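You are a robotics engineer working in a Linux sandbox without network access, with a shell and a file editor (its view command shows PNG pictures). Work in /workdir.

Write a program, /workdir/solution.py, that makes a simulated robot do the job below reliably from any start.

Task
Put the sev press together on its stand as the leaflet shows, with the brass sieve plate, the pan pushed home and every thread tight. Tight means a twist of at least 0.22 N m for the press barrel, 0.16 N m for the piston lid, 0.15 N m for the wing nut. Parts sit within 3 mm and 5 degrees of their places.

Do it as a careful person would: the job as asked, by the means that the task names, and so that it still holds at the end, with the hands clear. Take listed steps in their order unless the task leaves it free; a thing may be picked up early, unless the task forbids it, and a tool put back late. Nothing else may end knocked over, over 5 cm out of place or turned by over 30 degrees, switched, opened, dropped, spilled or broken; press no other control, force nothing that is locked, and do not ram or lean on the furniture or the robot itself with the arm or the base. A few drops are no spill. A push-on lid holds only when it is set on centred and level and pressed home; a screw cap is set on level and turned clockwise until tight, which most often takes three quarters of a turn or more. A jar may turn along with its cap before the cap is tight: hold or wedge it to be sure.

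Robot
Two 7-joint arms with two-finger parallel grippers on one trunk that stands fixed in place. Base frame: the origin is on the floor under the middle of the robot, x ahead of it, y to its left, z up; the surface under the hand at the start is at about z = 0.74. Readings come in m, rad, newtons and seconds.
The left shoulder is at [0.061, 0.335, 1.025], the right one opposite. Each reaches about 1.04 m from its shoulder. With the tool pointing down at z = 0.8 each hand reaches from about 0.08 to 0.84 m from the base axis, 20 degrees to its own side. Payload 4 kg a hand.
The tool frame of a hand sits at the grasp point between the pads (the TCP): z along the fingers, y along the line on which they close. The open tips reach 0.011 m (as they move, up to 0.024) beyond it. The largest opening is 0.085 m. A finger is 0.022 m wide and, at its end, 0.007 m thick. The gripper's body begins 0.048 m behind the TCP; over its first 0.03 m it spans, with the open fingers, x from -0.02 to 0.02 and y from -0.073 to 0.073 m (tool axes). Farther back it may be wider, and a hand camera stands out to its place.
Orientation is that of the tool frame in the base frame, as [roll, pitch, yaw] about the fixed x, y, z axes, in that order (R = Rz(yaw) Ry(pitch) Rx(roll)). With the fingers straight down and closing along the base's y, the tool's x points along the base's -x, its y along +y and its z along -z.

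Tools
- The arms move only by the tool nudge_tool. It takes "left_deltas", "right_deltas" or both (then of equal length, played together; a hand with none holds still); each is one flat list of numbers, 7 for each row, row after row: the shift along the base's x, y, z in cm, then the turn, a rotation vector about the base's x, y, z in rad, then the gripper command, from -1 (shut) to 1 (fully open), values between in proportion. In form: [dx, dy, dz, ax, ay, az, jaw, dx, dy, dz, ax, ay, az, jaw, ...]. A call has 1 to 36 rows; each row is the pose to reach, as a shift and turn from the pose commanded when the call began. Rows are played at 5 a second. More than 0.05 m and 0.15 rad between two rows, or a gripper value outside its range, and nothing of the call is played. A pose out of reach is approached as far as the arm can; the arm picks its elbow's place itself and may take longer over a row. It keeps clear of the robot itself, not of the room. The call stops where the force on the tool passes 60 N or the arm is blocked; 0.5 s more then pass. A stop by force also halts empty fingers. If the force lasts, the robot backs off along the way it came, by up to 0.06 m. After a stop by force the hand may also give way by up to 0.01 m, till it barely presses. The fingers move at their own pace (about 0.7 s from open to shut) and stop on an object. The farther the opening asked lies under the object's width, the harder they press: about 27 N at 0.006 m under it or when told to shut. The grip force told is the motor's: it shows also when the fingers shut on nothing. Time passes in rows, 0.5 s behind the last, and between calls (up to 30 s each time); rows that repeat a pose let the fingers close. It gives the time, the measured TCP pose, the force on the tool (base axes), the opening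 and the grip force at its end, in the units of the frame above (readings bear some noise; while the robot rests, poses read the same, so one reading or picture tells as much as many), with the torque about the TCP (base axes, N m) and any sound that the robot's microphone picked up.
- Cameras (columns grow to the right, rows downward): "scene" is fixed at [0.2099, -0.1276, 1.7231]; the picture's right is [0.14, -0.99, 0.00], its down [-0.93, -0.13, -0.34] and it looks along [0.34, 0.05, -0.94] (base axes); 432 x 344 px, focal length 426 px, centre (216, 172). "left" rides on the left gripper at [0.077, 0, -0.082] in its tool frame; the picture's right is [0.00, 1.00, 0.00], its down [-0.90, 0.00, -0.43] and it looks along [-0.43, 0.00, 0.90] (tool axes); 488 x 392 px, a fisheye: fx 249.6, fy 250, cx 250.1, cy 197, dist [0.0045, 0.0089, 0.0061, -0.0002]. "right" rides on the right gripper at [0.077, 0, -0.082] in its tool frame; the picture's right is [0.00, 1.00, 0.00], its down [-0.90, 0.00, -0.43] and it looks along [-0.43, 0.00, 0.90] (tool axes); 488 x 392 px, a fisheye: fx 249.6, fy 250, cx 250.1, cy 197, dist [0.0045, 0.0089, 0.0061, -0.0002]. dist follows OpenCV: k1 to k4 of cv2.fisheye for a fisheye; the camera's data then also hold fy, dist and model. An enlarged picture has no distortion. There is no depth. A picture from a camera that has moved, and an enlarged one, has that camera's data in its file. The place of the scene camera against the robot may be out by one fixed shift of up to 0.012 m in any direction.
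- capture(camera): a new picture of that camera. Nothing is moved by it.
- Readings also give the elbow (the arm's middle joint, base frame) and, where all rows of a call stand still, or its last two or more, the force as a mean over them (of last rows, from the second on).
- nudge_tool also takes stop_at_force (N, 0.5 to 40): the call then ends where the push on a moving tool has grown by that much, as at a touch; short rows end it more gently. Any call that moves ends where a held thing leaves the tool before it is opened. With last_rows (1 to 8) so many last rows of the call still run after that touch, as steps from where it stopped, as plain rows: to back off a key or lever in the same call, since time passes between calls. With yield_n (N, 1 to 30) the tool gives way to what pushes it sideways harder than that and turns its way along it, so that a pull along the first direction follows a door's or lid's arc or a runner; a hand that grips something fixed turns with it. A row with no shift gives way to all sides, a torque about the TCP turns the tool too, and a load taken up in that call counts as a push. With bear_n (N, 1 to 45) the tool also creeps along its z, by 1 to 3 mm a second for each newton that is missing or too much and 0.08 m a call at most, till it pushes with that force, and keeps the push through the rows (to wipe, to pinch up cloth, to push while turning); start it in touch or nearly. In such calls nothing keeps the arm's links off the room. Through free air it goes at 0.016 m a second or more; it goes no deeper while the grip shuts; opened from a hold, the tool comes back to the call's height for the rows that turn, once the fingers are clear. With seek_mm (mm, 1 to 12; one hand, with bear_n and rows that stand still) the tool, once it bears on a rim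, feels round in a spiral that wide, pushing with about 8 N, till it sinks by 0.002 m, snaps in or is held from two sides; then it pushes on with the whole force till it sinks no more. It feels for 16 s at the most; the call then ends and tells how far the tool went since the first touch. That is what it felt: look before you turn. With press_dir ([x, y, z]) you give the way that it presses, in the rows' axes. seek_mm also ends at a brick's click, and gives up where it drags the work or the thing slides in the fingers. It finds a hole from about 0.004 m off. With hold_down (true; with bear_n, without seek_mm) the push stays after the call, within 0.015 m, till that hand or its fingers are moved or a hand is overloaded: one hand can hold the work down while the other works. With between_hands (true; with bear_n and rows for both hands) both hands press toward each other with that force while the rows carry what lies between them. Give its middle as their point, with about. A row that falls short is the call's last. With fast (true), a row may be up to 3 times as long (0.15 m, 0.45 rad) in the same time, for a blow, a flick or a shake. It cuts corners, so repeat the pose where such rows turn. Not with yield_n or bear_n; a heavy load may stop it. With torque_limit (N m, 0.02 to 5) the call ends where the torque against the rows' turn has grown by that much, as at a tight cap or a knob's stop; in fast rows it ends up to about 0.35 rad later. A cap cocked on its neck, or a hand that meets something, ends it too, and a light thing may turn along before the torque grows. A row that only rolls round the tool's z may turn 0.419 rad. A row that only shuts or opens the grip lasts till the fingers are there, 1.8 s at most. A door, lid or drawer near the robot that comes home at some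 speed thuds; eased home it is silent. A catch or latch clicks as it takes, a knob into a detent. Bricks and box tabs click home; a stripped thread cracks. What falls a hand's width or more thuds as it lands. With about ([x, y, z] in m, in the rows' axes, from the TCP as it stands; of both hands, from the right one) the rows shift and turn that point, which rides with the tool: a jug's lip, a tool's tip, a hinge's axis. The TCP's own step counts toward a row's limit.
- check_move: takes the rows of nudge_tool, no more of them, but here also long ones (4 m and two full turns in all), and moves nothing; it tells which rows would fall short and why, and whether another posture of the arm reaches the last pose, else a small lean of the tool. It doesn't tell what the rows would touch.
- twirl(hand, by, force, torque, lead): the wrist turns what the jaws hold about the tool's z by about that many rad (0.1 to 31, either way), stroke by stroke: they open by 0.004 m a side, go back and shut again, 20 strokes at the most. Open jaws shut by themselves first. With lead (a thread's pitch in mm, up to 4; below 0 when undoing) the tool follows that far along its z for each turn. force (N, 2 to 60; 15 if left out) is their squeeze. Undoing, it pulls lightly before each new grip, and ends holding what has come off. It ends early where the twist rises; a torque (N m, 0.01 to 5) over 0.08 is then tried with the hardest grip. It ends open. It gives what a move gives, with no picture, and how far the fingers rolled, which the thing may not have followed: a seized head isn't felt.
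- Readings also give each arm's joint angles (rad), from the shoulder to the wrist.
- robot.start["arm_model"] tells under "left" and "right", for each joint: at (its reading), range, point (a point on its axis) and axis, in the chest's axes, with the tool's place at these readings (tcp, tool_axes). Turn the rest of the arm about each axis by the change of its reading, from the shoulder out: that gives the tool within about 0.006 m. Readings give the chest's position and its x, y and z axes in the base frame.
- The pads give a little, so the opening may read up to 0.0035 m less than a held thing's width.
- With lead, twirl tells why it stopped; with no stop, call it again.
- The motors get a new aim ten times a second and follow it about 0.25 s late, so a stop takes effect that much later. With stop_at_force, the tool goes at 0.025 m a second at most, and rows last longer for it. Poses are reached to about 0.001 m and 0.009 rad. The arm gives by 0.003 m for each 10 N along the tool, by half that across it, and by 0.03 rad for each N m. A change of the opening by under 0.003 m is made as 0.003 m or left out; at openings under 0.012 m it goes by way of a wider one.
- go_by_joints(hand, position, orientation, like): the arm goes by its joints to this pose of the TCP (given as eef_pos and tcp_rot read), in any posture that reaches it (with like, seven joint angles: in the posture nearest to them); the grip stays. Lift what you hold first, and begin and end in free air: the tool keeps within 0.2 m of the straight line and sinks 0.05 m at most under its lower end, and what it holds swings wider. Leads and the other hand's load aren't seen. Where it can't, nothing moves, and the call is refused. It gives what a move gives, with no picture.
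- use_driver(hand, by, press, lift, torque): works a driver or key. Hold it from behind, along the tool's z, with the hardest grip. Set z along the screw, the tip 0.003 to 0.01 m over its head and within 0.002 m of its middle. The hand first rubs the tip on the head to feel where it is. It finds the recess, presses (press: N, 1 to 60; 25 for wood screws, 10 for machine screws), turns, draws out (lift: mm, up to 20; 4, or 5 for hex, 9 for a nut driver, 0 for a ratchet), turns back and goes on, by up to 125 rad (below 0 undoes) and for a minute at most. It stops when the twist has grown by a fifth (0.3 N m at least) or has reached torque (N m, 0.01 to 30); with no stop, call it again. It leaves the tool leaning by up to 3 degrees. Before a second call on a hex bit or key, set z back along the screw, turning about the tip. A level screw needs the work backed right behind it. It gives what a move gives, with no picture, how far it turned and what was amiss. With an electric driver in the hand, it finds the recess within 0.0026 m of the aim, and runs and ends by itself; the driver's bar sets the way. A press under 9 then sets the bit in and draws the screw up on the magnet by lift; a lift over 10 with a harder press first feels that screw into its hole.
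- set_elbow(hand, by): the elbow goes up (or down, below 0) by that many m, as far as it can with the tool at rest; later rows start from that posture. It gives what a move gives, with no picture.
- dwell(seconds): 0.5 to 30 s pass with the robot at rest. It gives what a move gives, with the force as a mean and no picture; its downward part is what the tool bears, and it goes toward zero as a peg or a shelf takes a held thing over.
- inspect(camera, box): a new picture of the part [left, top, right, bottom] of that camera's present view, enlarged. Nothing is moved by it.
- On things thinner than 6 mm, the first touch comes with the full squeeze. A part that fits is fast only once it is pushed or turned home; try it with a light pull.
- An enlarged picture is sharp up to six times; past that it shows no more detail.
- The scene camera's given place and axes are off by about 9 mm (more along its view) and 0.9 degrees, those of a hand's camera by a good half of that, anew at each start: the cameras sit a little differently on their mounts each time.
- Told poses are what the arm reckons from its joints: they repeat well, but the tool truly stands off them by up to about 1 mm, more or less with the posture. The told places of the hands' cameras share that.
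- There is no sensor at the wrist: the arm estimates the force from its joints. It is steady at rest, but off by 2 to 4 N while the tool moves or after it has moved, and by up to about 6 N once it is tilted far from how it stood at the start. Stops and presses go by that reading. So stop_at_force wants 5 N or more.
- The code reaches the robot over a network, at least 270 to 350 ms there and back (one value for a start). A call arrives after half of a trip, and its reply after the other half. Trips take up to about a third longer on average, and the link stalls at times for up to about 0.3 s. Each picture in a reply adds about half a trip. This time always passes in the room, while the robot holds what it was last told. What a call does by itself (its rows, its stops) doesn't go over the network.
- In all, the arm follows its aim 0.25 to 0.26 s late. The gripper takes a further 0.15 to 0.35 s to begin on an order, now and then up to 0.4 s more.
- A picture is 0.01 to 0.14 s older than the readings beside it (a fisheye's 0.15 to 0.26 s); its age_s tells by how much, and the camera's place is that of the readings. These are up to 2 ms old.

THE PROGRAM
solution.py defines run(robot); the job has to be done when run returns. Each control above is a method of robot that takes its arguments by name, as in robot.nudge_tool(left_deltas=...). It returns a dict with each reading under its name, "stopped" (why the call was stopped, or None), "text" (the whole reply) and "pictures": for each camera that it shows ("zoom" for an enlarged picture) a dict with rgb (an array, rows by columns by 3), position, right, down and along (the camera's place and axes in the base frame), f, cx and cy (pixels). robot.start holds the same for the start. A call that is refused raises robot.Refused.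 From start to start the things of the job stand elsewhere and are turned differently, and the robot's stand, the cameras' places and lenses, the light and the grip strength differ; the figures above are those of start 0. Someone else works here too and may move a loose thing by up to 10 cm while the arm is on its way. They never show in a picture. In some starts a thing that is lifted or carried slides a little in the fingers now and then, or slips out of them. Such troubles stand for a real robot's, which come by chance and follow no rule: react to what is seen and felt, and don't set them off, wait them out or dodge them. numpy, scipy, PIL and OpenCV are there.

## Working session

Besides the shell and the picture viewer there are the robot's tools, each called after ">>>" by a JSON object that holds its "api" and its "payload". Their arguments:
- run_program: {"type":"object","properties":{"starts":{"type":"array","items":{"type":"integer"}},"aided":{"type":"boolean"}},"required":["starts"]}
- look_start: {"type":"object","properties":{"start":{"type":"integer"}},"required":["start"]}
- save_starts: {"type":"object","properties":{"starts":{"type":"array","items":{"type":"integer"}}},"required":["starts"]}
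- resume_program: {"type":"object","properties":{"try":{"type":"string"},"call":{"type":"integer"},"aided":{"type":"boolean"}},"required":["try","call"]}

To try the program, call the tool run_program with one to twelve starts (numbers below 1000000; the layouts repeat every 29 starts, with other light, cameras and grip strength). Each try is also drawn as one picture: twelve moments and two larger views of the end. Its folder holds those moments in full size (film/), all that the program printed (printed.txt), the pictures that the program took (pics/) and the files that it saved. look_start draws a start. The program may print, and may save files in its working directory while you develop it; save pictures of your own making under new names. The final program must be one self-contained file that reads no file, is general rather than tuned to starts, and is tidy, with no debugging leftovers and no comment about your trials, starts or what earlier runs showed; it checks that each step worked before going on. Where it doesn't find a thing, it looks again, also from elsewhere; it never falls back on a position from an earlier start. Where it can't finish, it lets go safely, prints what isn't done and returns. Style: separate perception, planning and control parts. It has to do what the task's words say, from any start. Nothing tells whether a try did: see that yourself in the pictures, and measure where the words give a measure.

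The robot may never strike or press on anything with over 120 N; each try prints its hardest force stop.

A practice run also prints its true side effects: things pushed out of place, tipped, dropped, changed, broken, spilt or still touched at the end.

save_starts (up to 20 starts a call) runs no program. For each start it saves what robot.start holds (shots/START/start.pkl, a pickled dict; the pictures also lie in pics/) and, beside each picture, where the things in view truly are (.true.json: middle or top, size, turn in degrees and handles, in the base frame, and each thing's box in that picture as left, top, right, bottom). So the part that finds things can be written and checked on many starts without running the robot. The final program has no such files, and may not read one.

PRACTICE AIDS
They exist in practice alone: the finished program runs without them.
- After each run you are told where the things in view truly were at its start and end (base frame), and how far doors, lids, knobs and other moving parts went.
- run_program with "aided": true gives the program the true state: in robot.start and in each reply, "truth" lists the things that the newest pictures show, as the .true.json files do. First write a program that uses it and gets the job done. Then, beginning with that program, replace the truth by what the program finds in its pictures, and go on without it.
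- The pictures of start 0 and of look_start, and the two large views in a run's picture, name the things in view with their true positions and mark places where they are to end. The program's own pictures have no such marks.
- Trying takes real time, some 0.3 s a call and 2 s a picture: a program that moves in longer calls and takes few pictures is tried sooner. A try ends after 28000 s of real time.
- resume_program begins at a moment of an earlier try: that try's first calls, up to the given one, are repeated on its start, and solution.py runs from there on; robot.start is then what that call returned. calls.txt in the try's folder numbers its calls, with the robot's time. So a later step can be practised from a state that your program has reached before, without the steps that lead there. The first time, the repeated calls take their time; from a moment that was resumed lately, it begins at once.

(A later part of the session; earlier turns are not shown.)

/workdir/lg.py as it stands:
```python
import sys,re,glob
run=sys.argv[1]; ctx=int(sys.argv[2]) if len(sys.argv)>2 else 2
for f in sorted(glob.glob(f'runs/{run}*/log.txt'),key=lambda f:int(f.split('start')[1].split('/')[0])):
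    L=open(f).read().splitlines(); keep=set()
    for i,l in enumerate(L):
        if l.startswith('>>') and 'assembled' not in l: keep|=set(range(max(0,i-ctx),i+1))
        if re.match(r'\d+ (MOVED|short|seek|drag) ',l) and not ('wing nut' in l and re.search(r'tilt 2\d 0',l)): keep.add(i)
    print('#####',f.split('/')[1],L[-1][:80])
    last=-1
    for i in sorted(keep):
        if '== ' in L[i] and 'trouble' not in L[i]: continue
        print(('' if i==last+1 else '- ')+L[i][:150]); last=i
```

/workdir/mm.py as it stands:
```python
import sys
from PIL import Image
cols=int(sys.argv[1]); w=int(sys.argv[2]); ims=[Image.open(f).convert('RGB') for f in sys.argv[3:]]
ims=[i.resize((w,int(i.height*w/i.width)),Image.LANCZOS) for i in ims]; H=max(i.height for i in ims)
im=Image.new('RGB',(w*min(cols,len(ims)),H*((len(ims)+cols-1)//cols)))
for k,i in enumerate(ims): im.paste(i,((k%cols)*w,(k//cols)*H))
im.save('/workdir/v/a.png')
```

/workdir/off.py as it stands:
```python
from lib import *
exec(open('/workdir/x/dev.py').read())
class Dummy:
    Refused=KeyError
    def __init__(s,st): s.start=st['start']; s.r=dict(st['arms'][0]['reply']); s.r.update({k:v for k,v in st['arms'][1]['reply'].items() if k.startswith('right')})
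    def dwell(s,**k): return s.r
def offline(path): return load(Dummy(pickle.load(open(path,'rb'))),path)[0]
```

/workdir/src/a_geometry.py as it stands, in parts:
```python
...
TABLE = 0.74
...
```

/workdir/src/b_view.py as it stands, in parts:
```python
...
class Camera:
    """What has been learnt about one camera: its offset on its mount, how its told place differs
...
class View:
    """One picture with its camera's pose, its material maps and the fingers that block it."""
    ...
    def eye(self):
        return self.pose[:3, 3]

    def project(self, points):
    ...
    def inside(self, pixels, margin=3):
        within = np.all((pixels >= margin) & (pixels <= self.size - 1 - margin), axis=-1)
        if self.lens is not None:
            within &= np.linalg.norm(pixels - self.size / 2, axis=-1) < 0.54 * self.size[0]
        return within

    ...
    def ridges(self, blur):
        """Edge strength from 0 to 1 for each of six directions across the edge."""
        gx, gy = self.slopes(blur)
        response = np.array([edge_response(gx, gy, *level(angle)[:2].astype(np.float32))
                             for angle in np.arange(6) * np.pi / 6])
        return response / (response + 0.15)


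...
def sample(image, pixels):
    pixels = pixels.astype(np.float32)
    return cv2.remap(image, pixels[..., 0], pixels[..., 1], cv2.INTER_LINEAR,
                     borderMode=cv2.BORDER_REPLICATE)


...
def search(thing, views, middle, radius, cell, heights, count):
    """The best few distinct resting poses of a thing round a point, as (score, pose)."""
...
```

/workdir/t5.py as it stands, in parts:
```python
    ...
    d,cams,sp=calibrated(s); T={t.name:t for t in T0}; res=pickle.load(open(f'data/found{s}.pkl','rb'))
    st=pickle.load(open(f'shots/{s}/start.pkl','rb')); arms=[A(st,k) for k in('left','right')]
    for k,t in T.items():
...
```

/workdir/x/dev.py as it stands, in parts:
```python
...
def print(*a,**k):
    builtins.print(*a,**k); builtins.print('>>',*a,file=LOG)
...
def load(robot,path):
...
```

```bash
cd /workdir; sed -n '/== stock /,$p' runs/044_start22/log.txt | grep -v "^chest\|^right_elbow\|joints allow\|twirl\|creep\|neighbour\|examine stand\| lean \|== trouble" | cut -c1-135 | sed 's/stopped in row/row/; s/; the commanded.*//' | sed -n '/== barrel c/,$p' | head -120
```

```text
277 == barrel cpu 114 rss 333 clock 768.3
283 examine lid 0.43 at[ 688 -256  779] tilt90 yaw109 err[ 0 -1  0] T90,-68 d[-0.1  0.2  0.1] 0.1deg
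288 hover lid 1.35 at[ 688 -256  780] tilt90 yaw110 err[ 0 -1  1] T90,-68 d[ 0.4 -0.5  0. ] 0.1deg
290 grip 58.8mm 59.4mm [-0.4 -1.1 -0.7]
294 in hand lid 1.19 at[400  80 792] tilt89 yaw150 err[ 1 -1  1] T90,-30 d[-0.   0.1 -2.8] 0.5deg
295 set down [-0.   0.1 -0.3]
301 examine lid 0.43 at[399  80 770] tilt90 yaw150 err[ 0 -1  0] T90,-30 d[-1.   0.4  0.2] 0.2deg
308 hover lid 1.69 at[398  80 770] tilt90 yaw-30 err[-1 -1  0] T90,-30 d[-1.3 -0.3  0.3] 0.3deg
310 grip 58.8mm 59.4mm [ 2.3  0.3 -0.9]
317 in hand lid 1.54 at[ 399 -159  804] tilt1 yaw120 err[ 0  0 -2] T1,35 d[-0.5  0.  -1. ] 0.8deg
318 set down [ 0.5 -0.3  0.2]
325 examine lid 0.48 at[ 400 -160  779] tilt0 yaw126 err[ 0  0 -1] T0,36 d[-0.9  0.1 -0.3] 0.1deg
331 hover lid 1.24 at[ 400 -160  780] tilt0 yaw29 err[0 0 0] T0,36 d[ 0.3  0.1 -0.1] 0.0deg
333 grip 58.4mm 59.4mm [-1.7 -2.7 -2.2]
>> Trouble: the left arm was stopped: row 15 (left hand): the held thing left the tool
346 examine lid 0.18 at[613   5 777] tilt90 yaw-159 err[73 50 -4] T2,84 d[-15.5 -13.4  -7.8] 90.0deg
>> Looking for the lid.
361 examine lid 0.46 at[540 -45 781] tilt2 yaw-3 err[0 0 0] T2,84
368 hover lid 1.15 at[539 -45 781] tilt2 yaw40 err[-1  0  0] T2,84 d[-1.3  0.4 -0. ] 0.0deg
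370 grip 58.8mm 59.4mm [-3.5 -2.   0.2]
>> Trouble: the left arm was stopped: row 6 (left hand): the held thing left the tool
382 examine lid 0.49 at[539 -47 780] tilt0 yaw63 err[0 0 0] T0,79 d[ 0.1 -2.2 -5.2] 2.6deg
388 hover lid 1.18 at[538 -47 780] tilt0 yaw52 err[-1  0  0] T0,79 d[-0.4  0.5 -0.1] 0.0deg
390 grip 58.8mm 59.4mm [-0.5 -2.3 -0.1]
393 in hand lid 1.13 at[658  40 935] tilt0 yaw69 err[ 0 -1  0] T1,96 d[ 0.  -0.   0.5] 0.2deg
393 base barrel 0.71 0.38 at[658  41 845] tilt0 yaw-96 err[-1  0  1] T0,-86 d[ 0.3 -0.2  0.1] 0.0deg
395 descend 0.3mm [-0.6 -0.8 -2.8] row 29 (left hand): the force on the tool changed by as much as was asked; the 
397 == lid on cpu 150 rss 338 clock 1054.2
401 examine lid 0.44 at[658  40 911] tilt0 yaw86 err[ 0 -1  1] T0,96 d[ 0.6 -0.7 -0. ] 0.2deg
416 examine lid 0.48 at[658  40 903] tilt0 yaw-98 err[ 0 -1 -1] T0,90 d[ 0.2 -0.8 -1.6] 0.1deg
416 misfit lid [ 0.8  0.2 -1.6] 0.11
416 == lid cpu 151 rss 338 clock 1193.7
421 examine crank 0.49 at[ 510 -201  769] tilt0 yaw59 err[-1  0  0] T0,59 d[0.4 0.  0.8] 0.0deg
427 square at[658  41 864] tilt0 yaw-89
434 hover crank 1.30 at[ 510 -201  769] tilt0 yaw59 err[-1  0  0] T0,59 d[-0.   0.   0.1] 0.2deg
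436 grip 20.0mm 19.6mm [-1.3 -2.3 -1.1]
439 in hand crank 1.25 at[657  72 976] tilt0 yaw91 err[ 0 -2  5] T6,91 d[ 0.1 -0.3  0.2] 0.6deg
439 base lid 1.89 0.55 at[658  42 904] tilt0 yaw-89 err[0 1 0] T0,90 d[0.3 1.1 0. ] 0.0deg
441 descend 5.7mm [ 0.5 -0.9 -1.2] row 34 (left hand): the force on the tool changed by as much as was asked; the 
442 seek 2.2mm 46, 0.166]
the left tool went since the first touch: [-0.0012, 0.0006, -0.0036]
443 short [0.66 0.05 0.98] [0.66 0.05 0.98] [10.4  4.1  1.8] [ 0.26  0.87 -0.2   0.78 -0.08  1.41  1.18] [-2.7 -1.3 -2.5] 
>> Trouble: the left arm fell short.
448 in hand crank 1.00 at[450   0 785] tilt1 yaw61 err[-1 -2  4] T5,61 d[ 0.3  0.3 -0.1] 1.3deg
449 set down [0.6 0.1 1.4] row 27 (left hand): the force on the tool changed by as much as was asked; the 
466 examine crank 0.47 at[451   1 760] tilt0 yaw61 err[0 0 1] T0,61 d[-0.1  0.5  0.6] 0.3deg
473 square at[658  40 864] tilt0 yaw-89
481 hover crank 1.04 at[451   1 759] tilt0 yaw61 err[0 0 0] T0,61 d[0.1 0.2 0. ] 0.1deg
483 grip 20.0mm 19.6mm [-1.6 -1.2 -0.5]
>> Trouble: the left arm was stopped: row 6 (left hand): the held thing left the tool
500 examine crank 52.0mm at[476  67 770] tilt90 yaw-167 err[178  46  20] T90,96 d[11.8 16.2  5.7] 153.7deg
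>> Looking for the crank.
518 examine crank 0.48 at[299  20 749] tilt90 yaw96 err[ 1 -1 -1] T90,96
524 square at[658  40 864] tilt0 yaw-89
533 hover crank 1.16 at[298  21 750] tilt90 yaw95 err[0 0 0] T90,96 d[-0.5  0.6  0. ] 0.5deg
535 grip 18.1mm 17.4mm [0.2 2.2 1.5]
539 in hand crank 1.20 at[399  -1 775] tilt90 yaw150 err[ 0 -1  0] T90,150 d[-0.  -0.  -0.1] 0.5deg
540 set down [ 0.1 -1.   0.2]
546 examine crank 0.44 at[400  -1 749] tilt90 yaw150 err[ 0 -1 -1] T90,150 d[-0.3  0.1 -0.5] 0.4deg
555 hover crank 1.02 at[399   0 750] tilt90 yaw150 err[-1  0  0] T90,150 d[-0.8  0.4  0.2] 0.4deg
557 grip 17.6mm 17.4mm [-3.3  0.1 -1. ]
562 in hand crank 1.21 at[ 399 -400  785] tilt1 yaw151 err[-1  0  1] T1,151 d[0.1 0.2 0.4] 0.9deg
563 set down [0.7 0.1 0.9]
572 examine crank 0.47 at[ 400 -401  760] tilt0 yaw151 err[-1 -1  1] T0,151 d[-0.5 -0.9  0.4] 0.8deg
578 hover crank 1.10 at[ 400 -401  759] tilt0 yaw151 err[-1 -1  0] T0,151 d[-0.  -0.1 -0.1] 0.1deg
580 grip 20.0mm 19.6mm [-0.5  0.   0.6]
582 MOVED wing nut [15. -4.  0.] yaw -54.00 -40.00 tilt 90 90
>> Trouble: the right arm was stopped: row 10 (right hand): the held thing left the tool
599 examine crank 0.11 at[ 442 -249  769] tilt84 yaw29 err[ 7 69 19] T90,119 d[ -8.8 -31.3   3. ] 123.1deg
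>> Looking for the crank.
615 examine crank 0.45 at[ 435 -319  750] tilt90 yaw119 err[ 0 -1  0] T90,119
621 square at[659  40 864] tilt0 yaw-89
630 examine wing nut 0.57 at[ 513 -319  747] tilt90 yaw-41 err[ 0 -1  0] T90,-40 d[14.4 -4.3 -0.4] 22.2deg
634 examine crank 0.46 at[ 435 -319  750] tilt90 yaw119 err[ 0 -1  0] T90,119 d[-0.3  0.  -0.1] 0.3deg
639 hover crank 1.22 at[ 435 -319  750] tilt90 yaw118 err[ 0 -1  0] T90,119 d[ 0.  -0.1  0.1] 0.4deg
641 grip 18.1mm 17.4mm [-0.9  0.9  0.5]
645 in hand crank 1.18 at[400   0 775] tilt91 yaw150 err[ 1 -1  1] T91,150 d[ 0.2  0.2 -0.2] 0.7deg
646 set down [-0.3  0.  -0.2]
652 examine crank 0.42 at[400   0 750] tilt90 yaw150 err[ 1 -1  0] T90,150 d[-0.1 -0.4 -0.2] 0.4deg
662 hover crank 1.00 at[399   1 750] tilt90 yaw150 err[0 0 0] T90,150 d[-0.8  1.1  0.2] 0.6deg
664 grip 18.1mm 17.4mm [-4.   0.5  0.6]
>> Trouble: the left arm was stopped: row 11 (left hand): the held thing left the tool
682 examine crank 0.44 at[ 406 -229  750] tilt90 yaw164 err[-1 -1  0] T90,164 d[  8.8  -6.9 -16.5] 51.3deg
690 square at[658  40 864] tilt0 yaw-0
698 hover crank 1.07 at[ 407 -230  750] tilt90 yaw163 err[ 0 -2  0] T90,164 d[ 1.1 -1.   0.1] 0.5deg
700 grip 18.1mm 17.4mm [-1.9 -0.9  2.6]
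704 in hand crank 1.20 at[400  -1 775] tilt91 yaw150 err[ 0 -1  0] T91,150 d[ 0.1  0.2 -0.3] 0.5deg
705 set down [ 0.1  0.5 -0.3]
711 examine crank 0.44 at[400   0 749] tilt90 yaw150 err[ 0 -1 -1] T90,150 d[ 0.1 -0.7 -0.3] 0.1deg
720 hover crank 1.01 at[399   0 750] tilt90 yaw151 err[-1 -1  0] T90,150 d[-1.4  0.6  0.1] 0.5deg
722 grip 18.1mm 17.4mm [-1.7  0.   0.4]
>> Trouble: the left arm was stopped: row 17 (left hand): the held thing left the tool
739 examine crank 0.17 at[ 426 -365  755] tilt90 yaw148 err[-1 -7  5] T90,149 d[ 26.5   9.7 -10.1] 95.7deg
>> Looking for the crank.
757 examine crank 0.45 at[ 427 -359  750] tilt90 yaw149 err[ 0 -1  0] T90,149
764 square at[658  40 864] tilt0 yaw-0
770 hover crank 1.09 at[ 427 -360  750] tilt90 yaw149 err[ 0 -2  0] T90,149 d[-0.2 -0.6 -0. ] 0.7deg
772 grip 17.6mm 17.4mm [-1.9  1.7  0.6]
>> Trouble: the right arm was stopped: row 4 (right hand): the held thing left the tool
>> Not done: crank, wing nut.
776 == end cpu 235 rss 346 clock 2056.1
```

```bash
cd /workdir; python mm.py 3 500 runs/044_start22/v439_inhand0.jpg runs/044_start22/v448_inhand0.jpg runs/042_start7/v500_inhand0.jpg; grep -h "in hand crank" runs/04[234]*/log.txt | cut -c1-110 | grep -v tilt9 | awk '{print $5,$(NF-8),$(NF-7),$(NF-6),$(NF-5),$(NF-4), $0}' | cut -d' ' -f7- | grep -o "tilt[0-9]*\|T[0-9]*," | paste - - | tr '\n' ';'; sed -n 1,176p src/a_things.py | grep -n -i -A12 "def crank\|\"crank\"" | head -60
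```

```text
tilt0	T0,;tilt1	T0,;tilt0	T1,;tilt1	T0,;tilt0	T0,;tilt0	T0,;tilt0	T1,;tilt0	T3,;tilt0	T1,;tilt4	T4,;tilt0	T0,;tilt0	T0,;tilt0	T0,;tilt1	T0,;tilt0	T1,;tilt0	T0,;tilt0	T0,;tilt0	T1,;tilt1	T1,;tilt0	T0,;tilt89	T90,;tilt1	T0,;tilt0	T0,;tilt0	T0,;tilt0	T6,;tilt1	T5,;tilt1	T1,;tilt0	T1,;tilt1	T0,;tilt1	T1,;62:def crank_shape():
63-    hole = rectangle((-4.7, 4.7), (-4.7, 4.7))
64-    return Shape([box((-9.8, 9.8), (-9.8, 9.8), (0, 11), STEEL, hole=hole),
65-                  box((9, 69.8), (-6.5, 6.5), (0, 5.2), STEEL),
66-                  tube(8.7, (8, 38.3), RED, centre=(62, 0), rounding=4.0)], 1.5)
67-
68-
69-def nut_shape():
70-    wing = [(7, 2.4), (17, 8.4), (17.8, 20.8), (11.2, 20.8), (7, 12.4)]
71-    wings = [Prism(wing, (-2, 2), BRASS, frame=turn(Z * side) @ turn(X * np.pi / 2)) for side in (0, np.pi)]
72-    return Shape([tube(7.6, (0, 11.7), BRASS, bore=3.1, rounding=0.8)] + wings, 1.0)
73-
74-
--
133:            Thing("crank", crank_shape(), RED, 0.39, 1, ((90, 0, 0), (-90, 0, 0))),
134-            Thing("lid", lid_shape(), BRASS, 0.37, 0, ((90, 0, 0), (115, 0, 0))),
135-            Thing("wing nut", nut_shape(), BRASS, 0.47, 2, ((90, 0, 0), (120, 0, 0), (180, 0, 0)), rock=0.45)]
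136-
137-
138-def tip_reach(opening):
139-    """How far the fingertips stand beyond the TCP; they swing forward as they close."""
140-    return 0.0244 - 0.0572 + np.sqrt(0.0572 ** 2 - (opening / 2 - 0.0051) ** 2)
141-
142-
143-def pad_prisms(opening):
144-    half, tip = opening / 2 / MM, tip_reach(opening) / MM
145-    face = rectangle((-11, 11), (tip - 37.5, tip), 3.0)
```

View /workdir/v/a.png

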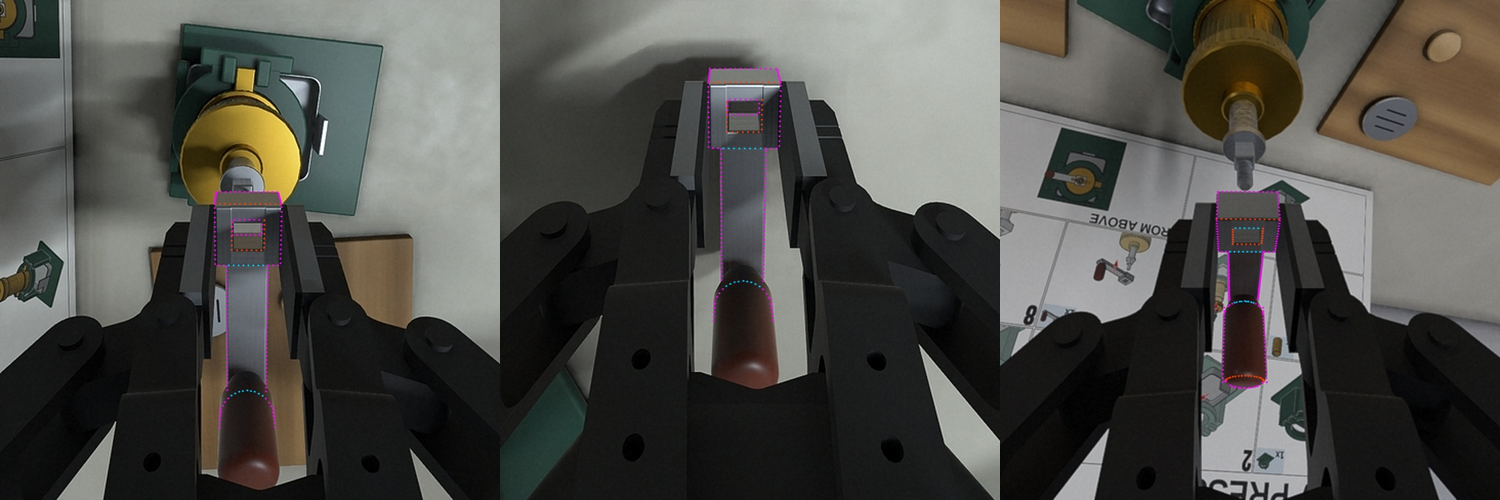

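```bash
cd /workdir; python lg.py 044_start23 6 | cut -c1-140; python lg.py 044_start21 3| cut -c1-140; python lg.py 044_start20 3 | cut -c1-140 | tail -22
```

```text
##### 044_start23 570 == end cpu 181 rss 354 clock 1646.5
- 132 MOVED catch pan [10. -1.  0.] yaw -96.00 -96.00 tilt 0 0
- 186 MOVED brass sieve plate [ -1.   1. -19.] yaw -115.00 -114.00 tilt 0 0
- 254 examine barrel 0.40 at[581 -19 844] tilt0 yaw-100 err[0 0 0] T0,124 d[ 0.2  0.4 -0.7] 0.1deg
257 misfit barrel [-0.4  0.2 -0.7] 73.3mm
- 263 examine lid 0.40 at[ 846 -200  759] tilt115 yaw-79 err[1 0 0] T114,-114 d[-0.  -0.2 -0.8] 0.2deg
263 plan lid
268 examine lid 0.38 at[ 845 -200  758] tilt115 yaw-79 err[ 0  0 -1] T114,-114 d[-0.1 -0.7 -1.1] 0.1deg
>> Putting the lid aside.
274 hover lid 1.08 at[ 846 -199  759] tilt115 yaw-79 err[1 1 0] T114,-114 d[ 0.4  1.1 -0.1] 0.1deg
276 grip 18.0mm 18.9mm [-4.1 -1.8  0.7]
>> Trouble: the right arm was stopped: stopped in row 2 (right hand): the force on the tool changed by as much as was asked; the commanded p
280 == trouble cpu 125 rss 344 clock 800.9
>> Trouble while letting go: the right arm was stopped: stopped in row 2 (right hand): the force on the tool changed by as much as was asked
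289 examine stand 0.47 at[553 -17 777] tilt0 yaw174 err[-1  0  0] T0,-96 d[-0.3  0.3 -0.3] 0.2deg
291 examine lid 0.19 at[382 -12 789] tilt102 yaw95 err[-10  -9 -82] T29,-22 d[-18.4 -12.   29.5] 109.3deg
>> Looking for the lid.
- 322 examine lid 0.21 at[ 537 -205  782] tilt102 yaw-14 err[ 20  15 -99] T27,-157
324 examine lid 0.20 at[485  98 795] tilt90 yaw17 err[  3  -9 -69] T16,-110
327 examine lid 0.14 at[ 610 -201  791] tilt104 yaw-39 err[  6  14 -91] T27,-157
328 MOVED press barrel [-7. -1.  3.] yaw 124.00 123.00 tilt 0 11
332 examine lid 0.13 at[568 111 774] tilt115 yaw-150 err[  39  -62 -101] T51,-2
338 examine lid 0.16 at[472  70 764] tilt101 yaw7 err[  -1   10 -103] T39,-131
>> Trouble: the lid was not found.
- 345 MOVED piston lid [26. 15. -4.] yaw -11.00 -4.00 tilt 39 0
- 369 MOVED press barrel [ 7.  0. -3.] yaw 123.00 123.00 tilt 11 0
369 seek 11.0mm right tool went since the first touch: [0.0008, 0.0011, -0.0076]
##### 044_start21 639 == end cpu 174 rss 357 clock 1785.2
- 92 MOVED press stand [-43.  -8.   0.] yaw 1.00 0.0mm tilt 0 0
92 drag [-48.4  -7.3   0. ] [-43.7  -7.9   0.9] [11.1 -1.2 -0.8]
- 103 examine pan 0.48 at[759 225 772] tilt0 yaw180 err[0 0 1] T0,-90 d[0.2 0.6 0.6] 0.2deg
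103 plan pan
108 examine barrel 0.44 at[ 725 -210  777] tilt90 yaw45 err[1 2 2] T90,-121 d[-0.4  1.   1.2] 0.1deg
>> Putting the barrel aside.
- 160 MOVED catch pan [ 0. 11.  0.] yaw 0.0mm 0.0mm tilt 0 0
- 381 plan wing nut 2 right c1.3 lean 0>0 w35 o57
387 hover wing nut 1.21 at[ 637 -420  748] tilt90 yaw-103 err[0 1 1] T90,-103 d[-0.3  0.1  0. ] 0.1deg
391 floor [-0.5  0.3 -2.5]
>> Trouble: the fingertips landed on something.
186 grip 49.0mm 49.4mm [ 0.7 -0.1  1.4]
>> Trouble: the left arm was stopped: stopped in row 5 (left hand): the held thing left the tool; the commanded pose is now the measured one
- 210 MOVED brass sieve plate [ -2.  -1. -19.] yaw -113.00 -114.00 tilt 0 0
- 397 plan crank 1 right c1.3 lean 35>55 w17 o39
407 hover crank 1.05 at[400 -80 750] tilt90 yaw-150 err[0 0 0] T90,-150 d[-0.9 -0.7  0.3] 0.2deg
409 grip 17.6mm 17.4mm [-0.7  0.1  0.2]
>> Trouble: the right arm was stopped: stopped in row 3 (right hand): the held thing left the tool; the commanded pose is now the measured o
- 418 examine stand 0.61 at[620  88 776] tilt0 yaw-111 err[ 0  0 -1] T0,-21 d[-0.1 -1.  -0.9] 0.4deg
424 lean 0.30 0.50
426 examine crank 0.19 at[397 -54 743] tilt104 yaw-127 err[ 28 -17  -7] T90,-126 d[ -3.7  18.8 -12. ] 26.1deg
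>> Looking for the crank.
- 522 examine wing nut 0.68 at[ 635 -243  747] tilt120 yaw-29 err[1 0 0] T120,-29 d[ 0.3 -0.2 -0.4] 0.0deg
522 plan wing nut
527 examine wing nut 0.72 at[ 634 -243  747] tilt120 yaw-29 err[0 0 0] T120,-29 d[-0.3  0.1 -0.6] 0.1deg
>> Putting the wing nut aside.
533 hover wing nut 1.16 at[ 635 -244  747] tilt120 yaw-30 err[ 1 -1  0] T120,-29 d[ 0.1 -0.8 -0.1] 0.1deg
>> Trouble: the fingers did not get hold of the wing nut.
- 555 examine wing nut 0.59 at[ 634 -238  747] tilt90 yaw-28 err[1 0 0] T90,-28 d[-0.3  4.8 -0.3] 34.7deg
555 plan wing nut
559 examine wing nut 0.58 at[ 634 -238  747] tilt90 yaw-29 err[1 0 0] T90,-28 d[-0.4  0.1 -0.2] 0.3deg
>> Putting the wing nut aside.
- 567 MOVED wing nut [7. 3. 2.] yaw -28.00 3.00 tilt 90 85
```

```bash
cd /workdir; sed -n '/== barrel c/,/== lid c/p' runs/044_start23/log.txt | grep -v "^chest\|^right_elbow\|joints allow\|twirl\|creep" | cut -c1-150 | sed 's/; the commanded.*//' | sed -n '5,60p'; ls runs/044_start23/ | grep "v27\|v29\|v34\|v35"; grep -n "" runs/044_start23/calls.txt | sed -n '275,284p' | cut -c1-200
```

```text
>> Putting the lid aside.
274 hover lid 1.08 at[ 846 -199  759] tilt115 yaw-79 err[1 1 0] T114,-114 d[ 0.4  1.1 -0.1] 0.1deg
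276 grip 18.0mm 18.9mm [-4.1 -1.8  0.7]
>> Trouble: the right arm was stopped: stopped in row 2 (right hand): the force on the tool changed by as much as was asked
280 == trouble cpu 125 rss 344 clock 800.9
>> Trouble while letting go: the right arm was stopped: stopped in row 2 (right hand): the force on the tool changed by as much as was asked; the comm
289 examine stand 0.47 at[553 -17 777] tilt0 yaw174 err[-1  0  0] T0,-96 d[-0.3  0.3 -0.3] 0.2deg
291 examine lid 0.19 at[382 -12 789] tilt102 yaw95 err[-10  -9 -82] T29,-22 d[-18.4 -12.   29.5] 109.3deg
>> Looking for the lid.
303 examine lid 0.16 at[ 511 -196  771] tilt90 yaw-92 err[ 101  183 -256] T17,-35
305 examine lid 0.11 at[506 117 756] tilt115 yaw-172 err[  96  496 -271] T17,-35
307 examine lid 0.12 at[576 126 777] tilt90 yaw95 err[ 166  505 -250] T17,-35
309 examine lid 0.14 at[ 545 -269  778] tilt115 yaw177 err[ 135  110 -249] T17,-35
311 examine lid 0.19 at[531 -14 791] tilt115 yaw179 err[ 121  364 -236] T17,-35
322 examine lid 0.21 at[ 537 -205  782] tilt102 yaw-14 err[ 20  15 -99] T27,-157
324 examine lid 0.20 at[485  98 795] tilt90 yaw17 err[  3  -9 -69] T16,-110
327 examine lid 0.14 at[ 610 -201  791] tilt104 yaw-39 err[  6  14 -91] T27,-157
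328 MOVED press barrel [-7. -1.  3.] yaw 124.00 123.00 tilt 0 11
332 examine lid 0.13 at[568 111 774] tilt115 yaw-150 err[  39  -62 -101] T51,-2
338 examine lid 0.16 at[472  70 764] tilt101 yaw7 err[  -1   10 -103] T39,-131
>> Trouble: the lid was not found.
338 == trouble cpu 157 rss 354 clock 944.2
344 set down [ 0.1 -0.1 27.1] stopped in row 5 (right hand): the force on the tool changed by as much as was asked; the 
345 MOVED piston lid [26. 15. -4.] yaw -11.00 -4.00 tilt 39 0
351 examine stand 0.54 at[553 -17 777] tilt0 yaw174 err[-1  0  0] T0,-96 d[ 0.2  0.1 -0.3] 0.3deg
355 examine lid 0.44 at[369  14 780] tilt0 yaw1 err[0 0 0] T0,-4 d[ 18.8  14.1 -18.9] 87.2deg
355 plan lid 0 right c0.3 lean 0>0 w59 o81
361 hover lid 1.21 at[369  14 780] tilt0 yaw-48 err[0 0 0] T0,-4 d[ 0.2  0.4 -0.1] 0.0deg
363 grip 58.8mm 59.4mm [-2.   1.6 -0.2]
366 in hand lid 1.14 at[581 -20 933] tilt1 yaw-55 err[0 0 0] T0,-11 d[-0.  -0.   0.1] 0.5deg
366 base barrel 0.44 0.32 at[580 -19 844] tilt0 yaw-101 err[ 6  1 -3] T11,123 d[-0.8  0.7  0.1] 0.1deg
368 descend 18.7mm [-2.5  3.2 -0.6] stopped in row 10 (right hand): the force on the tool changed by as much as was asked; the
369 MOVED press barrel [ 7.  0. -3.] yaw 123.00 123.00 tilt 11 0
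369 seek 11.0mm right tool went since the first touch: [0.0008, 0.0011, -0.0076]
stopped in row 2 (right hand): it sank and bears again, or is held from two sides
371 in hand lid 1.11 at[581 -18 934] tilt1 yaw-55 err[1 0 0] T2,-11 d[-0.2 -0.5  0.7] 1.1deg
371 base barrel 0.59 0.29 at[582 -19 844] tilt0 yaw-100 err[1 1 0] T0,123 d[0.8 0.7 0. ] 0.1deg
373 descend 0.6mm [-2.1  1.8 -1.8] stopped in row 31 (right hand): the force on the tool changed by as much as was asked; the
375 == lid on cpu 164 rss 354 clock 1031.2
379 examine lid 0.36 at[581 -19 910] tilt0 yaw-55 err[0 0 0] T0,-11 d[-0.7 -0.2 -0.1] 0.2deg
395 examine lid 0.42 at[581 -19 903] tilt0 yaw-107 err[ 0  0 -1] T0,-17 d[-0.5  0.1 -0.3] 0.1deg
395 misfit lid [-0.1 -0.5 -0.3] 56.9mm
395 == lid cpu 165 rss 354 clock 1169.7
v274_hover0.jpg
v291_examine0.jpg
v351_examine0.jpg
v351_examine1.jpg
v355_examine0.jpg
v355_examine1.jpg
275:275 786.6 s nudge_tool
276:276 788.3 s nudge_tool
277:277 790.4 s nudge_tool
278:278 796.3 s nudge_tool
279:279 798.0 s set_elbow
280:280 800.9 s nudge_tool
281:281 803.2 s nudge_tool
282:282 805.8 s nudge_tool
283:283 809.3 s nudge_tool
284:284 811.2 s set_elbow
```

View /workdir/runs/044_start23/film.png

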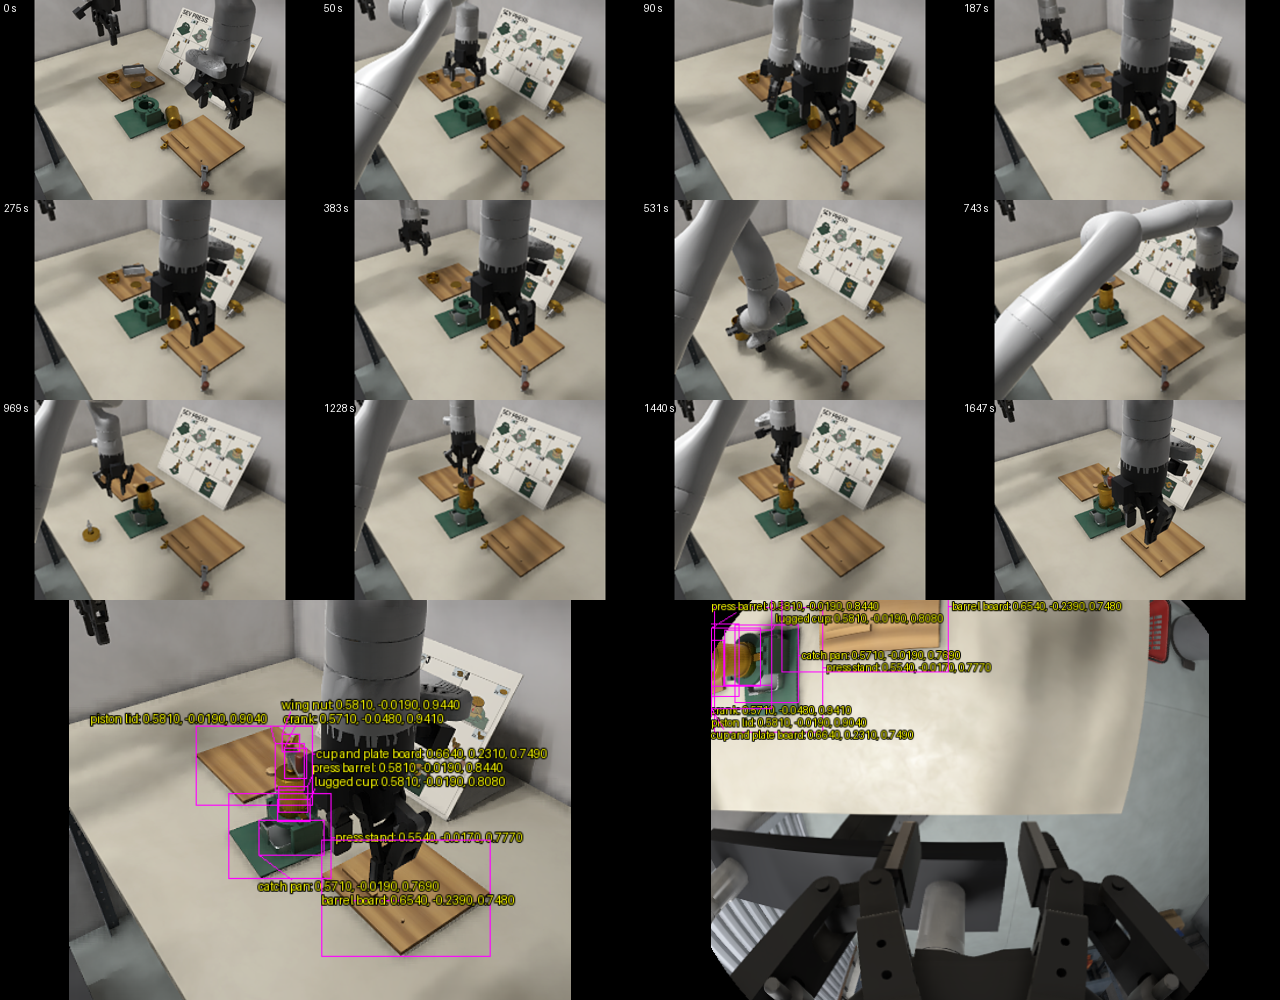

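```bash
cd /workdir; cat > st2.py <<'E'
import re,glob
for f in sorted(glob.glob('runs/04[2-9]_*/log.txt')+glob.glob('runs/05*/log.txt')):
    L=open(f).read().splitlines(); out=[]
    for i,l in enumerate(L):
        if 'held thing left' in l and l.startswith('>>') or 'slipped out' in l:
            h=[x for x in L[:i] if ' hover ' in x][-1]; name=re.search(r'hover (.*?) [\d.]+',h)[1]; p=[x for x in L[:i] if ' plan ' in x][-1]
            stops=re.search(name+r' ?(\d?)',p)[1]
            a=re.search(r'at\[(.*?)\]',h)[1].split()
            n=next((x for x in L[i:] if f'examine {name}' in x and 'err' in x),None)
            if n:
                at=[int(v) for v in re.search(r'at\[(.*?)\]',n)[1].split()]; e=[int(v) for v in re.search(r'err\[(.*?)\]',n)[1].split()]
                t=[x-y for x,y in zip(at,e)]; out.append(f"{name}/{stops} {a[0]},{a[1]}>est {at[0]},{at[1]} true {t[0]},{t[1]},{t[2]}")
    print(f.split('/')[1],sum(' grip ' in x for x in L),'grips;',' | '.join(out))
E
python st2.py; sed -n 76,136p src/a_things.py
```

```text
042_start10 6 grips; pan/0 404,-2>est 677,-116 true 412,-3,761
042_start11 13 grips; 
042_start12 11 grips; 
042_start2 21 grips; pan/0 786,332>est 782,338 true 782,338,771 | lid/1 449,0>est 461,-8 true 461,-8,759 | lid/0 450,79>est 454,66 true 406,-19,759
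042_start4 12 grips; 
042_start6 13 grips; wing nut/1 352,-80>est 379,-394 true 379,-394,747
042_start7 16 grips; crank/0 401,0>est 555,-30 true 554,-31,750
042_start9 11 grips; 
043_start10 13 grips; lid/1 716,-426>est 720,-429 true 720,-429,769 | wing nut/1 449,2>est 395,-39 true 395,-38,747
043_start11 13 grips; 
043_start13 13 grips; barrel/0 651,-130>est 648,-130 true 649,-130,787 | crank/1 571,-298>est 493,-275 true 448,-312,759 | wing nut/ 473,-139>est 458,-46 true 465,-167,747 | wing nut/1 464,-167>est 421,19 true 341,151,747
043_start14 11 grips; 
043_start15 12 grips; wing nut/1 507,-264>est 493,-242 true 485,-241,747
043_start16 12 grips; 
043_start17 0 grips; 
043_start18 11 grips; 
044_start17 16 grips; 
044_start19 12 grips; 
044_start20 17 grips; sieve plate/0 702,262>est 701,262 true 701,261,759 | crank/1 400,-80>est 397,-54 true 369,-37,750
044_start21 12 grips; 
044_start22 21 grips; barrel/0 399,0>est 396,0 true 397,0,777 | lid/0 400,-160>est 613,5 true 540,-45,781 | lid/0 539,-45>est 539,-47 true 539,-47,780 | crank/0 451,1>est 476,67 true 298,21,750 | crank/0 400,-401>est 442,-249 true 435,-318,750 | crank/1 399,1>est 406,-229 true 407,-228,750 | crank/1 399,0>est 426,-365 true 427,-358,750
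044_start23 9 grips; 
044_start24 13 grips; pan/0 709,376>est 696,316 true 706,375,771 | cup/0 570,236>est 572,237 true 572,236,762 | cup/0 572,237>est 667,80 true 518,252,752 | wing nut/1 575,-159>est 541,-95 true 521,-38,750
044_start25 10 grips; 
class Thing:
    """A thing on the table. match is the agreement with pictures that a true pose reaches; folds
    counts its like turns about z (0: round); tilts are the turns from upright in which it can
    rest; lift is how high above the table it may rest; from a tilt of rock it rights itself."""
    name: str
    shape: Shape
    colour: int
    match: float
    folds: int = 1
    tilts: tuple = ()
    lift: float = 0.02
    rock: float = 0.0
    pose: np.ndarray = None
    fitted: bool = False

    @property
    def body(self):
        return self.shape, self.pose

    @property
    def centre(self):
        return apply(self.pose, self.shape.centre)

    def rests(self):
        """Each way to rest on z = 0 over the origin, with the share of a turn after which it repeats."""
        rests = []
        for tilt in ((0, 0, 0), *self.tilts):
            pose = turn(np.radians(tilt)) @ shift(*-self.shape.centre)
            turns = 1 if abs(pose[2, 2]) < 0.999 else 1 / self.folds if self.folds else 0
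            rests.append((shift(z=-self.shape.lowest(pose)) @ pose, turns))
        return rests

    def twins(self, pose):
        """The poses that the thing's symmetry makes the same as this one."""
        if not self.folds:
            pose = pose @ turn(Z * (heading(pose[2]) - np.pi / 2))
        count = self.folds or 24
        return np.array([pose @ turn(Z * 2 * np.pi * k / count) for k in range(count)])

    def turn_between(self, a, b):
        """The least turn between two poses, allowing for the thing's symmetry."""
        tilt = swing(a[:3, 2], b[:3, 2])
        spin = heading((inverse(turn(tilt) @ a) @ b)[:3, 0])
        return np.hypot(np.linalg.norm(tilt), wrap(spin, 2 * np.pi / self.folds) if self.folds else 0)


def press_things():
    return [Thing("stand", stand_shape(), GREEN, 0.40, lift=0),
            Thing("large board", board_shape(110), WOOD, 0.40, 4, lift=0),
            Thing("small board", railed_board_shape(), WOOD, 0.40, 4, lift=0),
            Thing("leaflet", leaflet_shape(), PAPER, 0.35, lift=0),
            Thing("pan", pan_shape(), STEEL, 0.41),
            Thing("cup", cup_shape(), BRASS, 0.48, 2, ((180, 0, 0), (90, 0, 0))),
            Thing("sieve plate", plate_shape(BRASS), BRASS, 0.57, 0),
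            Thing("slot plate", plate_shape(STEEL), STEEL, 0.60, 0),
            Thing("barrel", barrel_shape(), BRASS, 0.39, 0, ((90, 0, 0),)),
            Thing("crank", crank_shape(), RED, 0.39, 1, ((90, 0, 0), (-90, 0, 0))),
            Thing("lid", lid_shape(), BRASS, 0.37, 0, ((90, 0, 0), (115, 0, 0))),
            Thing("wing nut", nut_shape(), BRASS, 0.47, 2, ((90, 0, 0), (120, 0, 0), (180, 0, 0)), rock=0.45)]
```

```bash
cd /workdir; python - <<'E'
import json,numpy as np,cv2,glob
ims=[]
for d in ('runs/044_start22','runs/044_start17'):
    # rectify the overviews to the table plane
    import pickle,sys
    sys.path.insert(0,'.')
    from off import *
    fs=sorted(glob.glob(d+'/pics/*.json'))[:9]
    acc=np.zeros((400,640,3),np.uint8)
    xs,ys=np.meshgrid(np.linspace(0.8,-0.8,640),np.linspace(1.1,0.1,400))
    P=np.stack([ys,xs,np.full_like(xs,0.74)],-1)
    k=0
    for f in fs:
        j=json.load(open(f))
        if j.get('model')!='fisheye' or '000_' in f: continue
        j['rgb']=cv2.imread(f[:-4]+'png'); v=View(j,Camera()); u=v.project(P); im=sample(v.raw,u); m=v.inside(u)&(u[...,1]<250)
        acc[m]=im[m]
    for x in (0.2,0.3,0.92): cv2.line(acc,(0,int((1.1-x)*400)),(640,int((1.1-x)*400)),(0,0,255))
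    for y in (-0.6,0.48): cv2.line(acc,(int((0.8-y)*400),0),(int((0.8-y)*400),400),(0,0,255))
    ims.append(acc)
cv2.imwrite('v/a.png',np.hstack(ims))
E
```

```text
(no output)
```

View /workdir/v/a.png

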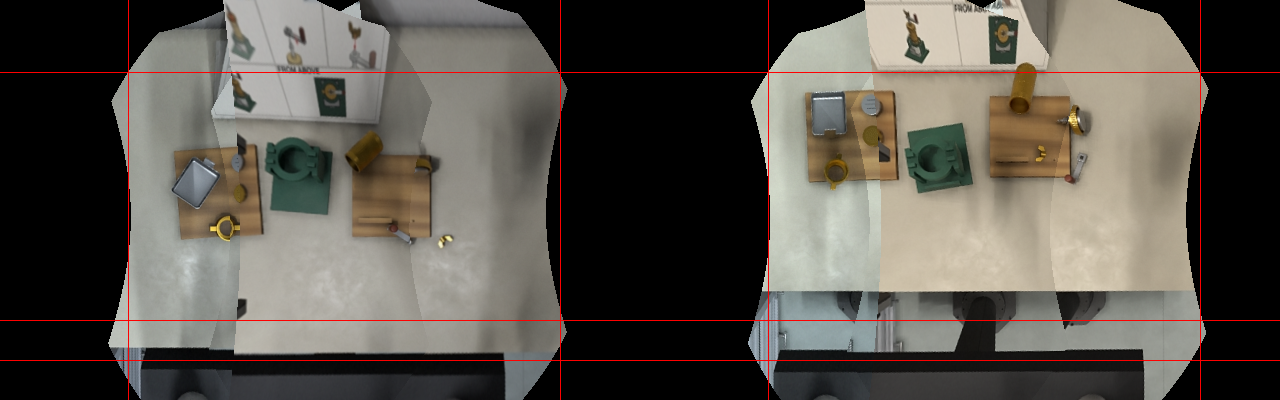

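```bash
cd /workdir; ls shots | sort -n | tr '\n' ' '; python - <<'E'
import json,numpy as np,cv2,glob,pickle,sys
from off import *
ims=[]
xs,ys=np.meshgrid(np.linspace(0.8,-0.9,255),np.linspace(1.2,0.1,165))
P=np.stack([ys,xs,np.full_like(xs,0.74)],-1)
for s in range(29):
    st=pickle.load(open(f'shots/{s}/start.pkl','rb'))
    v=View(st['pictures']['scene'],Camera()); u=v.project(P); im=sample(v.raw,u)*v.inside(u)[...,None]; im=np.ascontiguousarray(im[...,::-1]).astype(np.uint8)
    for x in (0.2,0.3,0.4): cv2.line(im,(0,int((1.2-x)*150)),(20,int((1.2-x)*150)),(0,0,255))
    cv2.putText(im,str(s),(2,12),0,.45,(0,255,255)); ims.append(im)
ims.append(ims[0]*0)
cv2.imwrite('v/a.png',np.vstack([np.hstack(ims[k:k+6]) for k in range(0,30,6)]))
E
```

```text
0 1 2 3 4 5 6 7 8 9 10 11 12 13 14 15 16 17 18 19 20 21 22 23 24 25 26 27 28 
```

View /workdir/v/a.png

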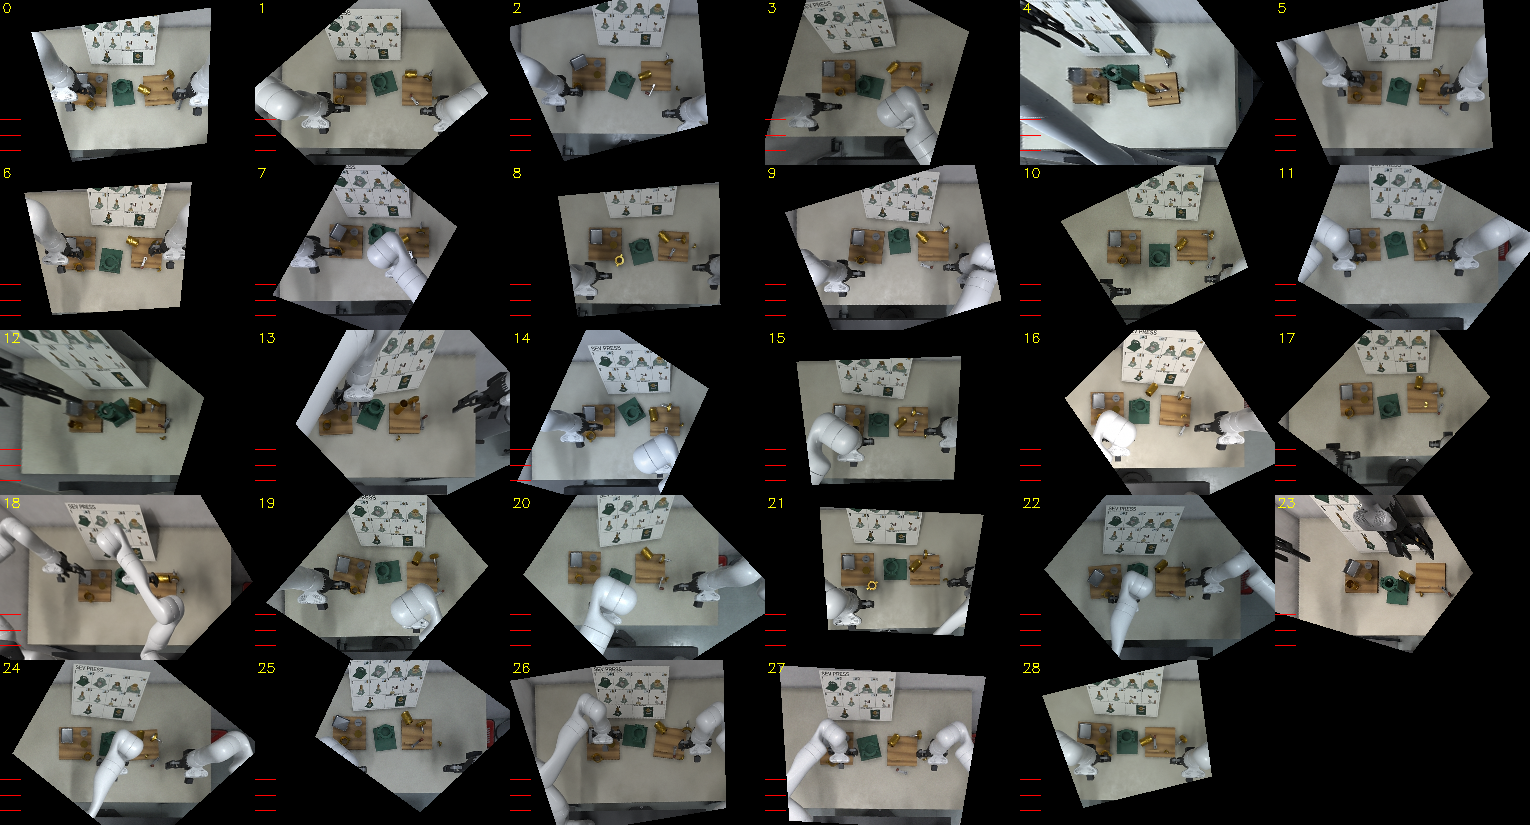

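```bash
cd /workdir; cat > t15.py <<'E'
import json,numpy as np,cv2,glob,pickle,sys,re
from off import *
def profile(views):
    xs = np.arange(0.15, 0.47, 0.003)
    lines = []
    for view in views:
        points = np.array([[(x, view.eye[1] + y, TABLE) for x in xs] for y in np.linspace(-0.12, 0.12, 25)])
        pixels = view.project(points)
        lines.append(np.median(sample(view.ridges(1.0).max(axis=0), pixels) * view.inside(pixels), axis=0))
    return xs,np.array(lines)
for d in sorted(glob.glob('runs/04[234]_*'),key=lambda d:int(d.split('start')[1])):
    views=[]
    for f in sorted(glob.glob(d+'/pics/*.json'))[:9]:
        j=json.load(open(f))
        if j.get('model')!='fisheye' or '000_' in f: continue
        j['rgb']=cv2.imread(f[:-4]+'png')[...,::-1]; views.append(View(j,Camera()))
    xs,L=profile(views[:4])
    s=int(d.split('start')[1]); t=json.load(open(glob.glob(f'shots/{s}/pics/*scene.true.json')[0])); t=t if isinstance(t,list) else t['things']
    b=[x for x in t if x['name']=='barrel board']
    out=[]
    for l in L:
        k=np.flatnonzero(l>0.3).max(initial=0); out.append(f'{xs[k]:.3f}({l[max(k-4,0):k+1].max():.2f},{l[k+5:].max(initial=0):.2f})')
    print(s,b and round((b[0].get('centre') or b[0].get('middle'))[0]-0.385,3),*out)
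E
python t15.py
```

```text
2 [] 0.327(0.55,0.10) 0.327(0.87,0.12) 0.327(0.54,0.10) 0.327(0.84,0.10)
4 0.206 0.234(0.91,0.15) 0.231(0.90,0.15) 0.216(0.90,0.10) 0.213(0.89,0.11)
6 0.226 0.219(0.90,0.14) 0.216(0.91,0.18) 0.234(0.89,0.11) 0.234(0.89,0.11)
7 0.271 0.270(0.50,0.13) 0.270(0.62,0.13) 0.282(0.46,0.10) 0.282(0.60,0.09)
9 0.271 0.273(0.57,0.12) 0.273(0.62,0.13) 0.279(0.47,0.14) 0.279(0.65,0.14)
10 0.271 0.267(0.55,0.13) 0.267(0.59,0.13) 0.258(0.45,0.10) 0.261(0.61,0.09)
10 0.271 0.267(0.55,0.13) 0.267(0.59,0.13) 0.258(0.45,0.09) 0.261(0.61,0.10)
11 0.272 0.270(0.47,0.12) 0.270(0.63,0.13) 0.279(0.45,0.08) 0.279(0.57,0.10)
11 0.272 0.270(0.47,0.12) 0.270(0.63,0.13) 0.279(0.45,0.09) 0.279(0.57,0.10)
12 0.221 0.216(0.90,0.14) 0.213(0.90,0.11) 0.219(0.91,0.09) 0.219(0.89,0.10)
13 0.221 0.222(0.90,0.14) 0.222(0.90,0.12) 0.219(0.89,0.10) 0.219(0.90,0.10)
14 0.221 0.216(0.90,0.13) 0.216(0.90,0.11) 0.225(0.89,0.09) 0.222(0.89,0.09)
15 0.221 0.228(0.90,0.11) 0.225(0.90,0.11) 0.213(0.88,0.13) 0.213(0.90,0.11)
16 0.262 0.264(0.49,0.12) 0.264(0.66,0.12) 0.270(0.49,0.11) 0.270(0.60,0.10)
17 0.371 0.375(0.82,0.11) 0.375(0.84,0.11) 0.375(0.76,0.08) 0.375(0.86,0.08)
17 0.371 0.375(0.82,0.10) 0.375(0.86,0.11) 0.375(0.76,0.08) 0.375(0.87,0.08)
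18 0.221 0.231(0.91,0.12) 0.228(0.90,0.12) 0.228(0.90,0.11) 0.225(0.90,0.11)
19 0.271 0.279(0.44,0.13) 0.282(0.57,0.14) 0.270(0.43,0.10) 0.270(0.57,0.09)
20 0.321 0.321(0.48,0.13) 0.321(0.84,0.12) 0.321(0.56,0.07) 0.321(0.84,0.09)
21 0.321 0.330(0.70,0.13) 0.330(0.85,0.11) 0.312(0.54,0.11) 0.312(0.85,0.10)
22 0.221 0.234(0.91,0.16) 0.231(0.90,0.13) 0.222(0.89,0.12) 0.222(0.89,0.12)
23 0.269 0.285(0.50,0.11) 0.285(0.63,0.12) 0.270(0.50,0.12) 0.270(0.65,0.14)
24 0.271 0.261(0.46,0.12) 0.264(0.62,0.11) 0.270(0.50,0.16) 0.270(0.62,0.13)
25 0.321 0.318(0.62,0.12) 0.318(0.84,0.11) 0.321(0.48,0.12) 0.324(0.85,0.11)
```

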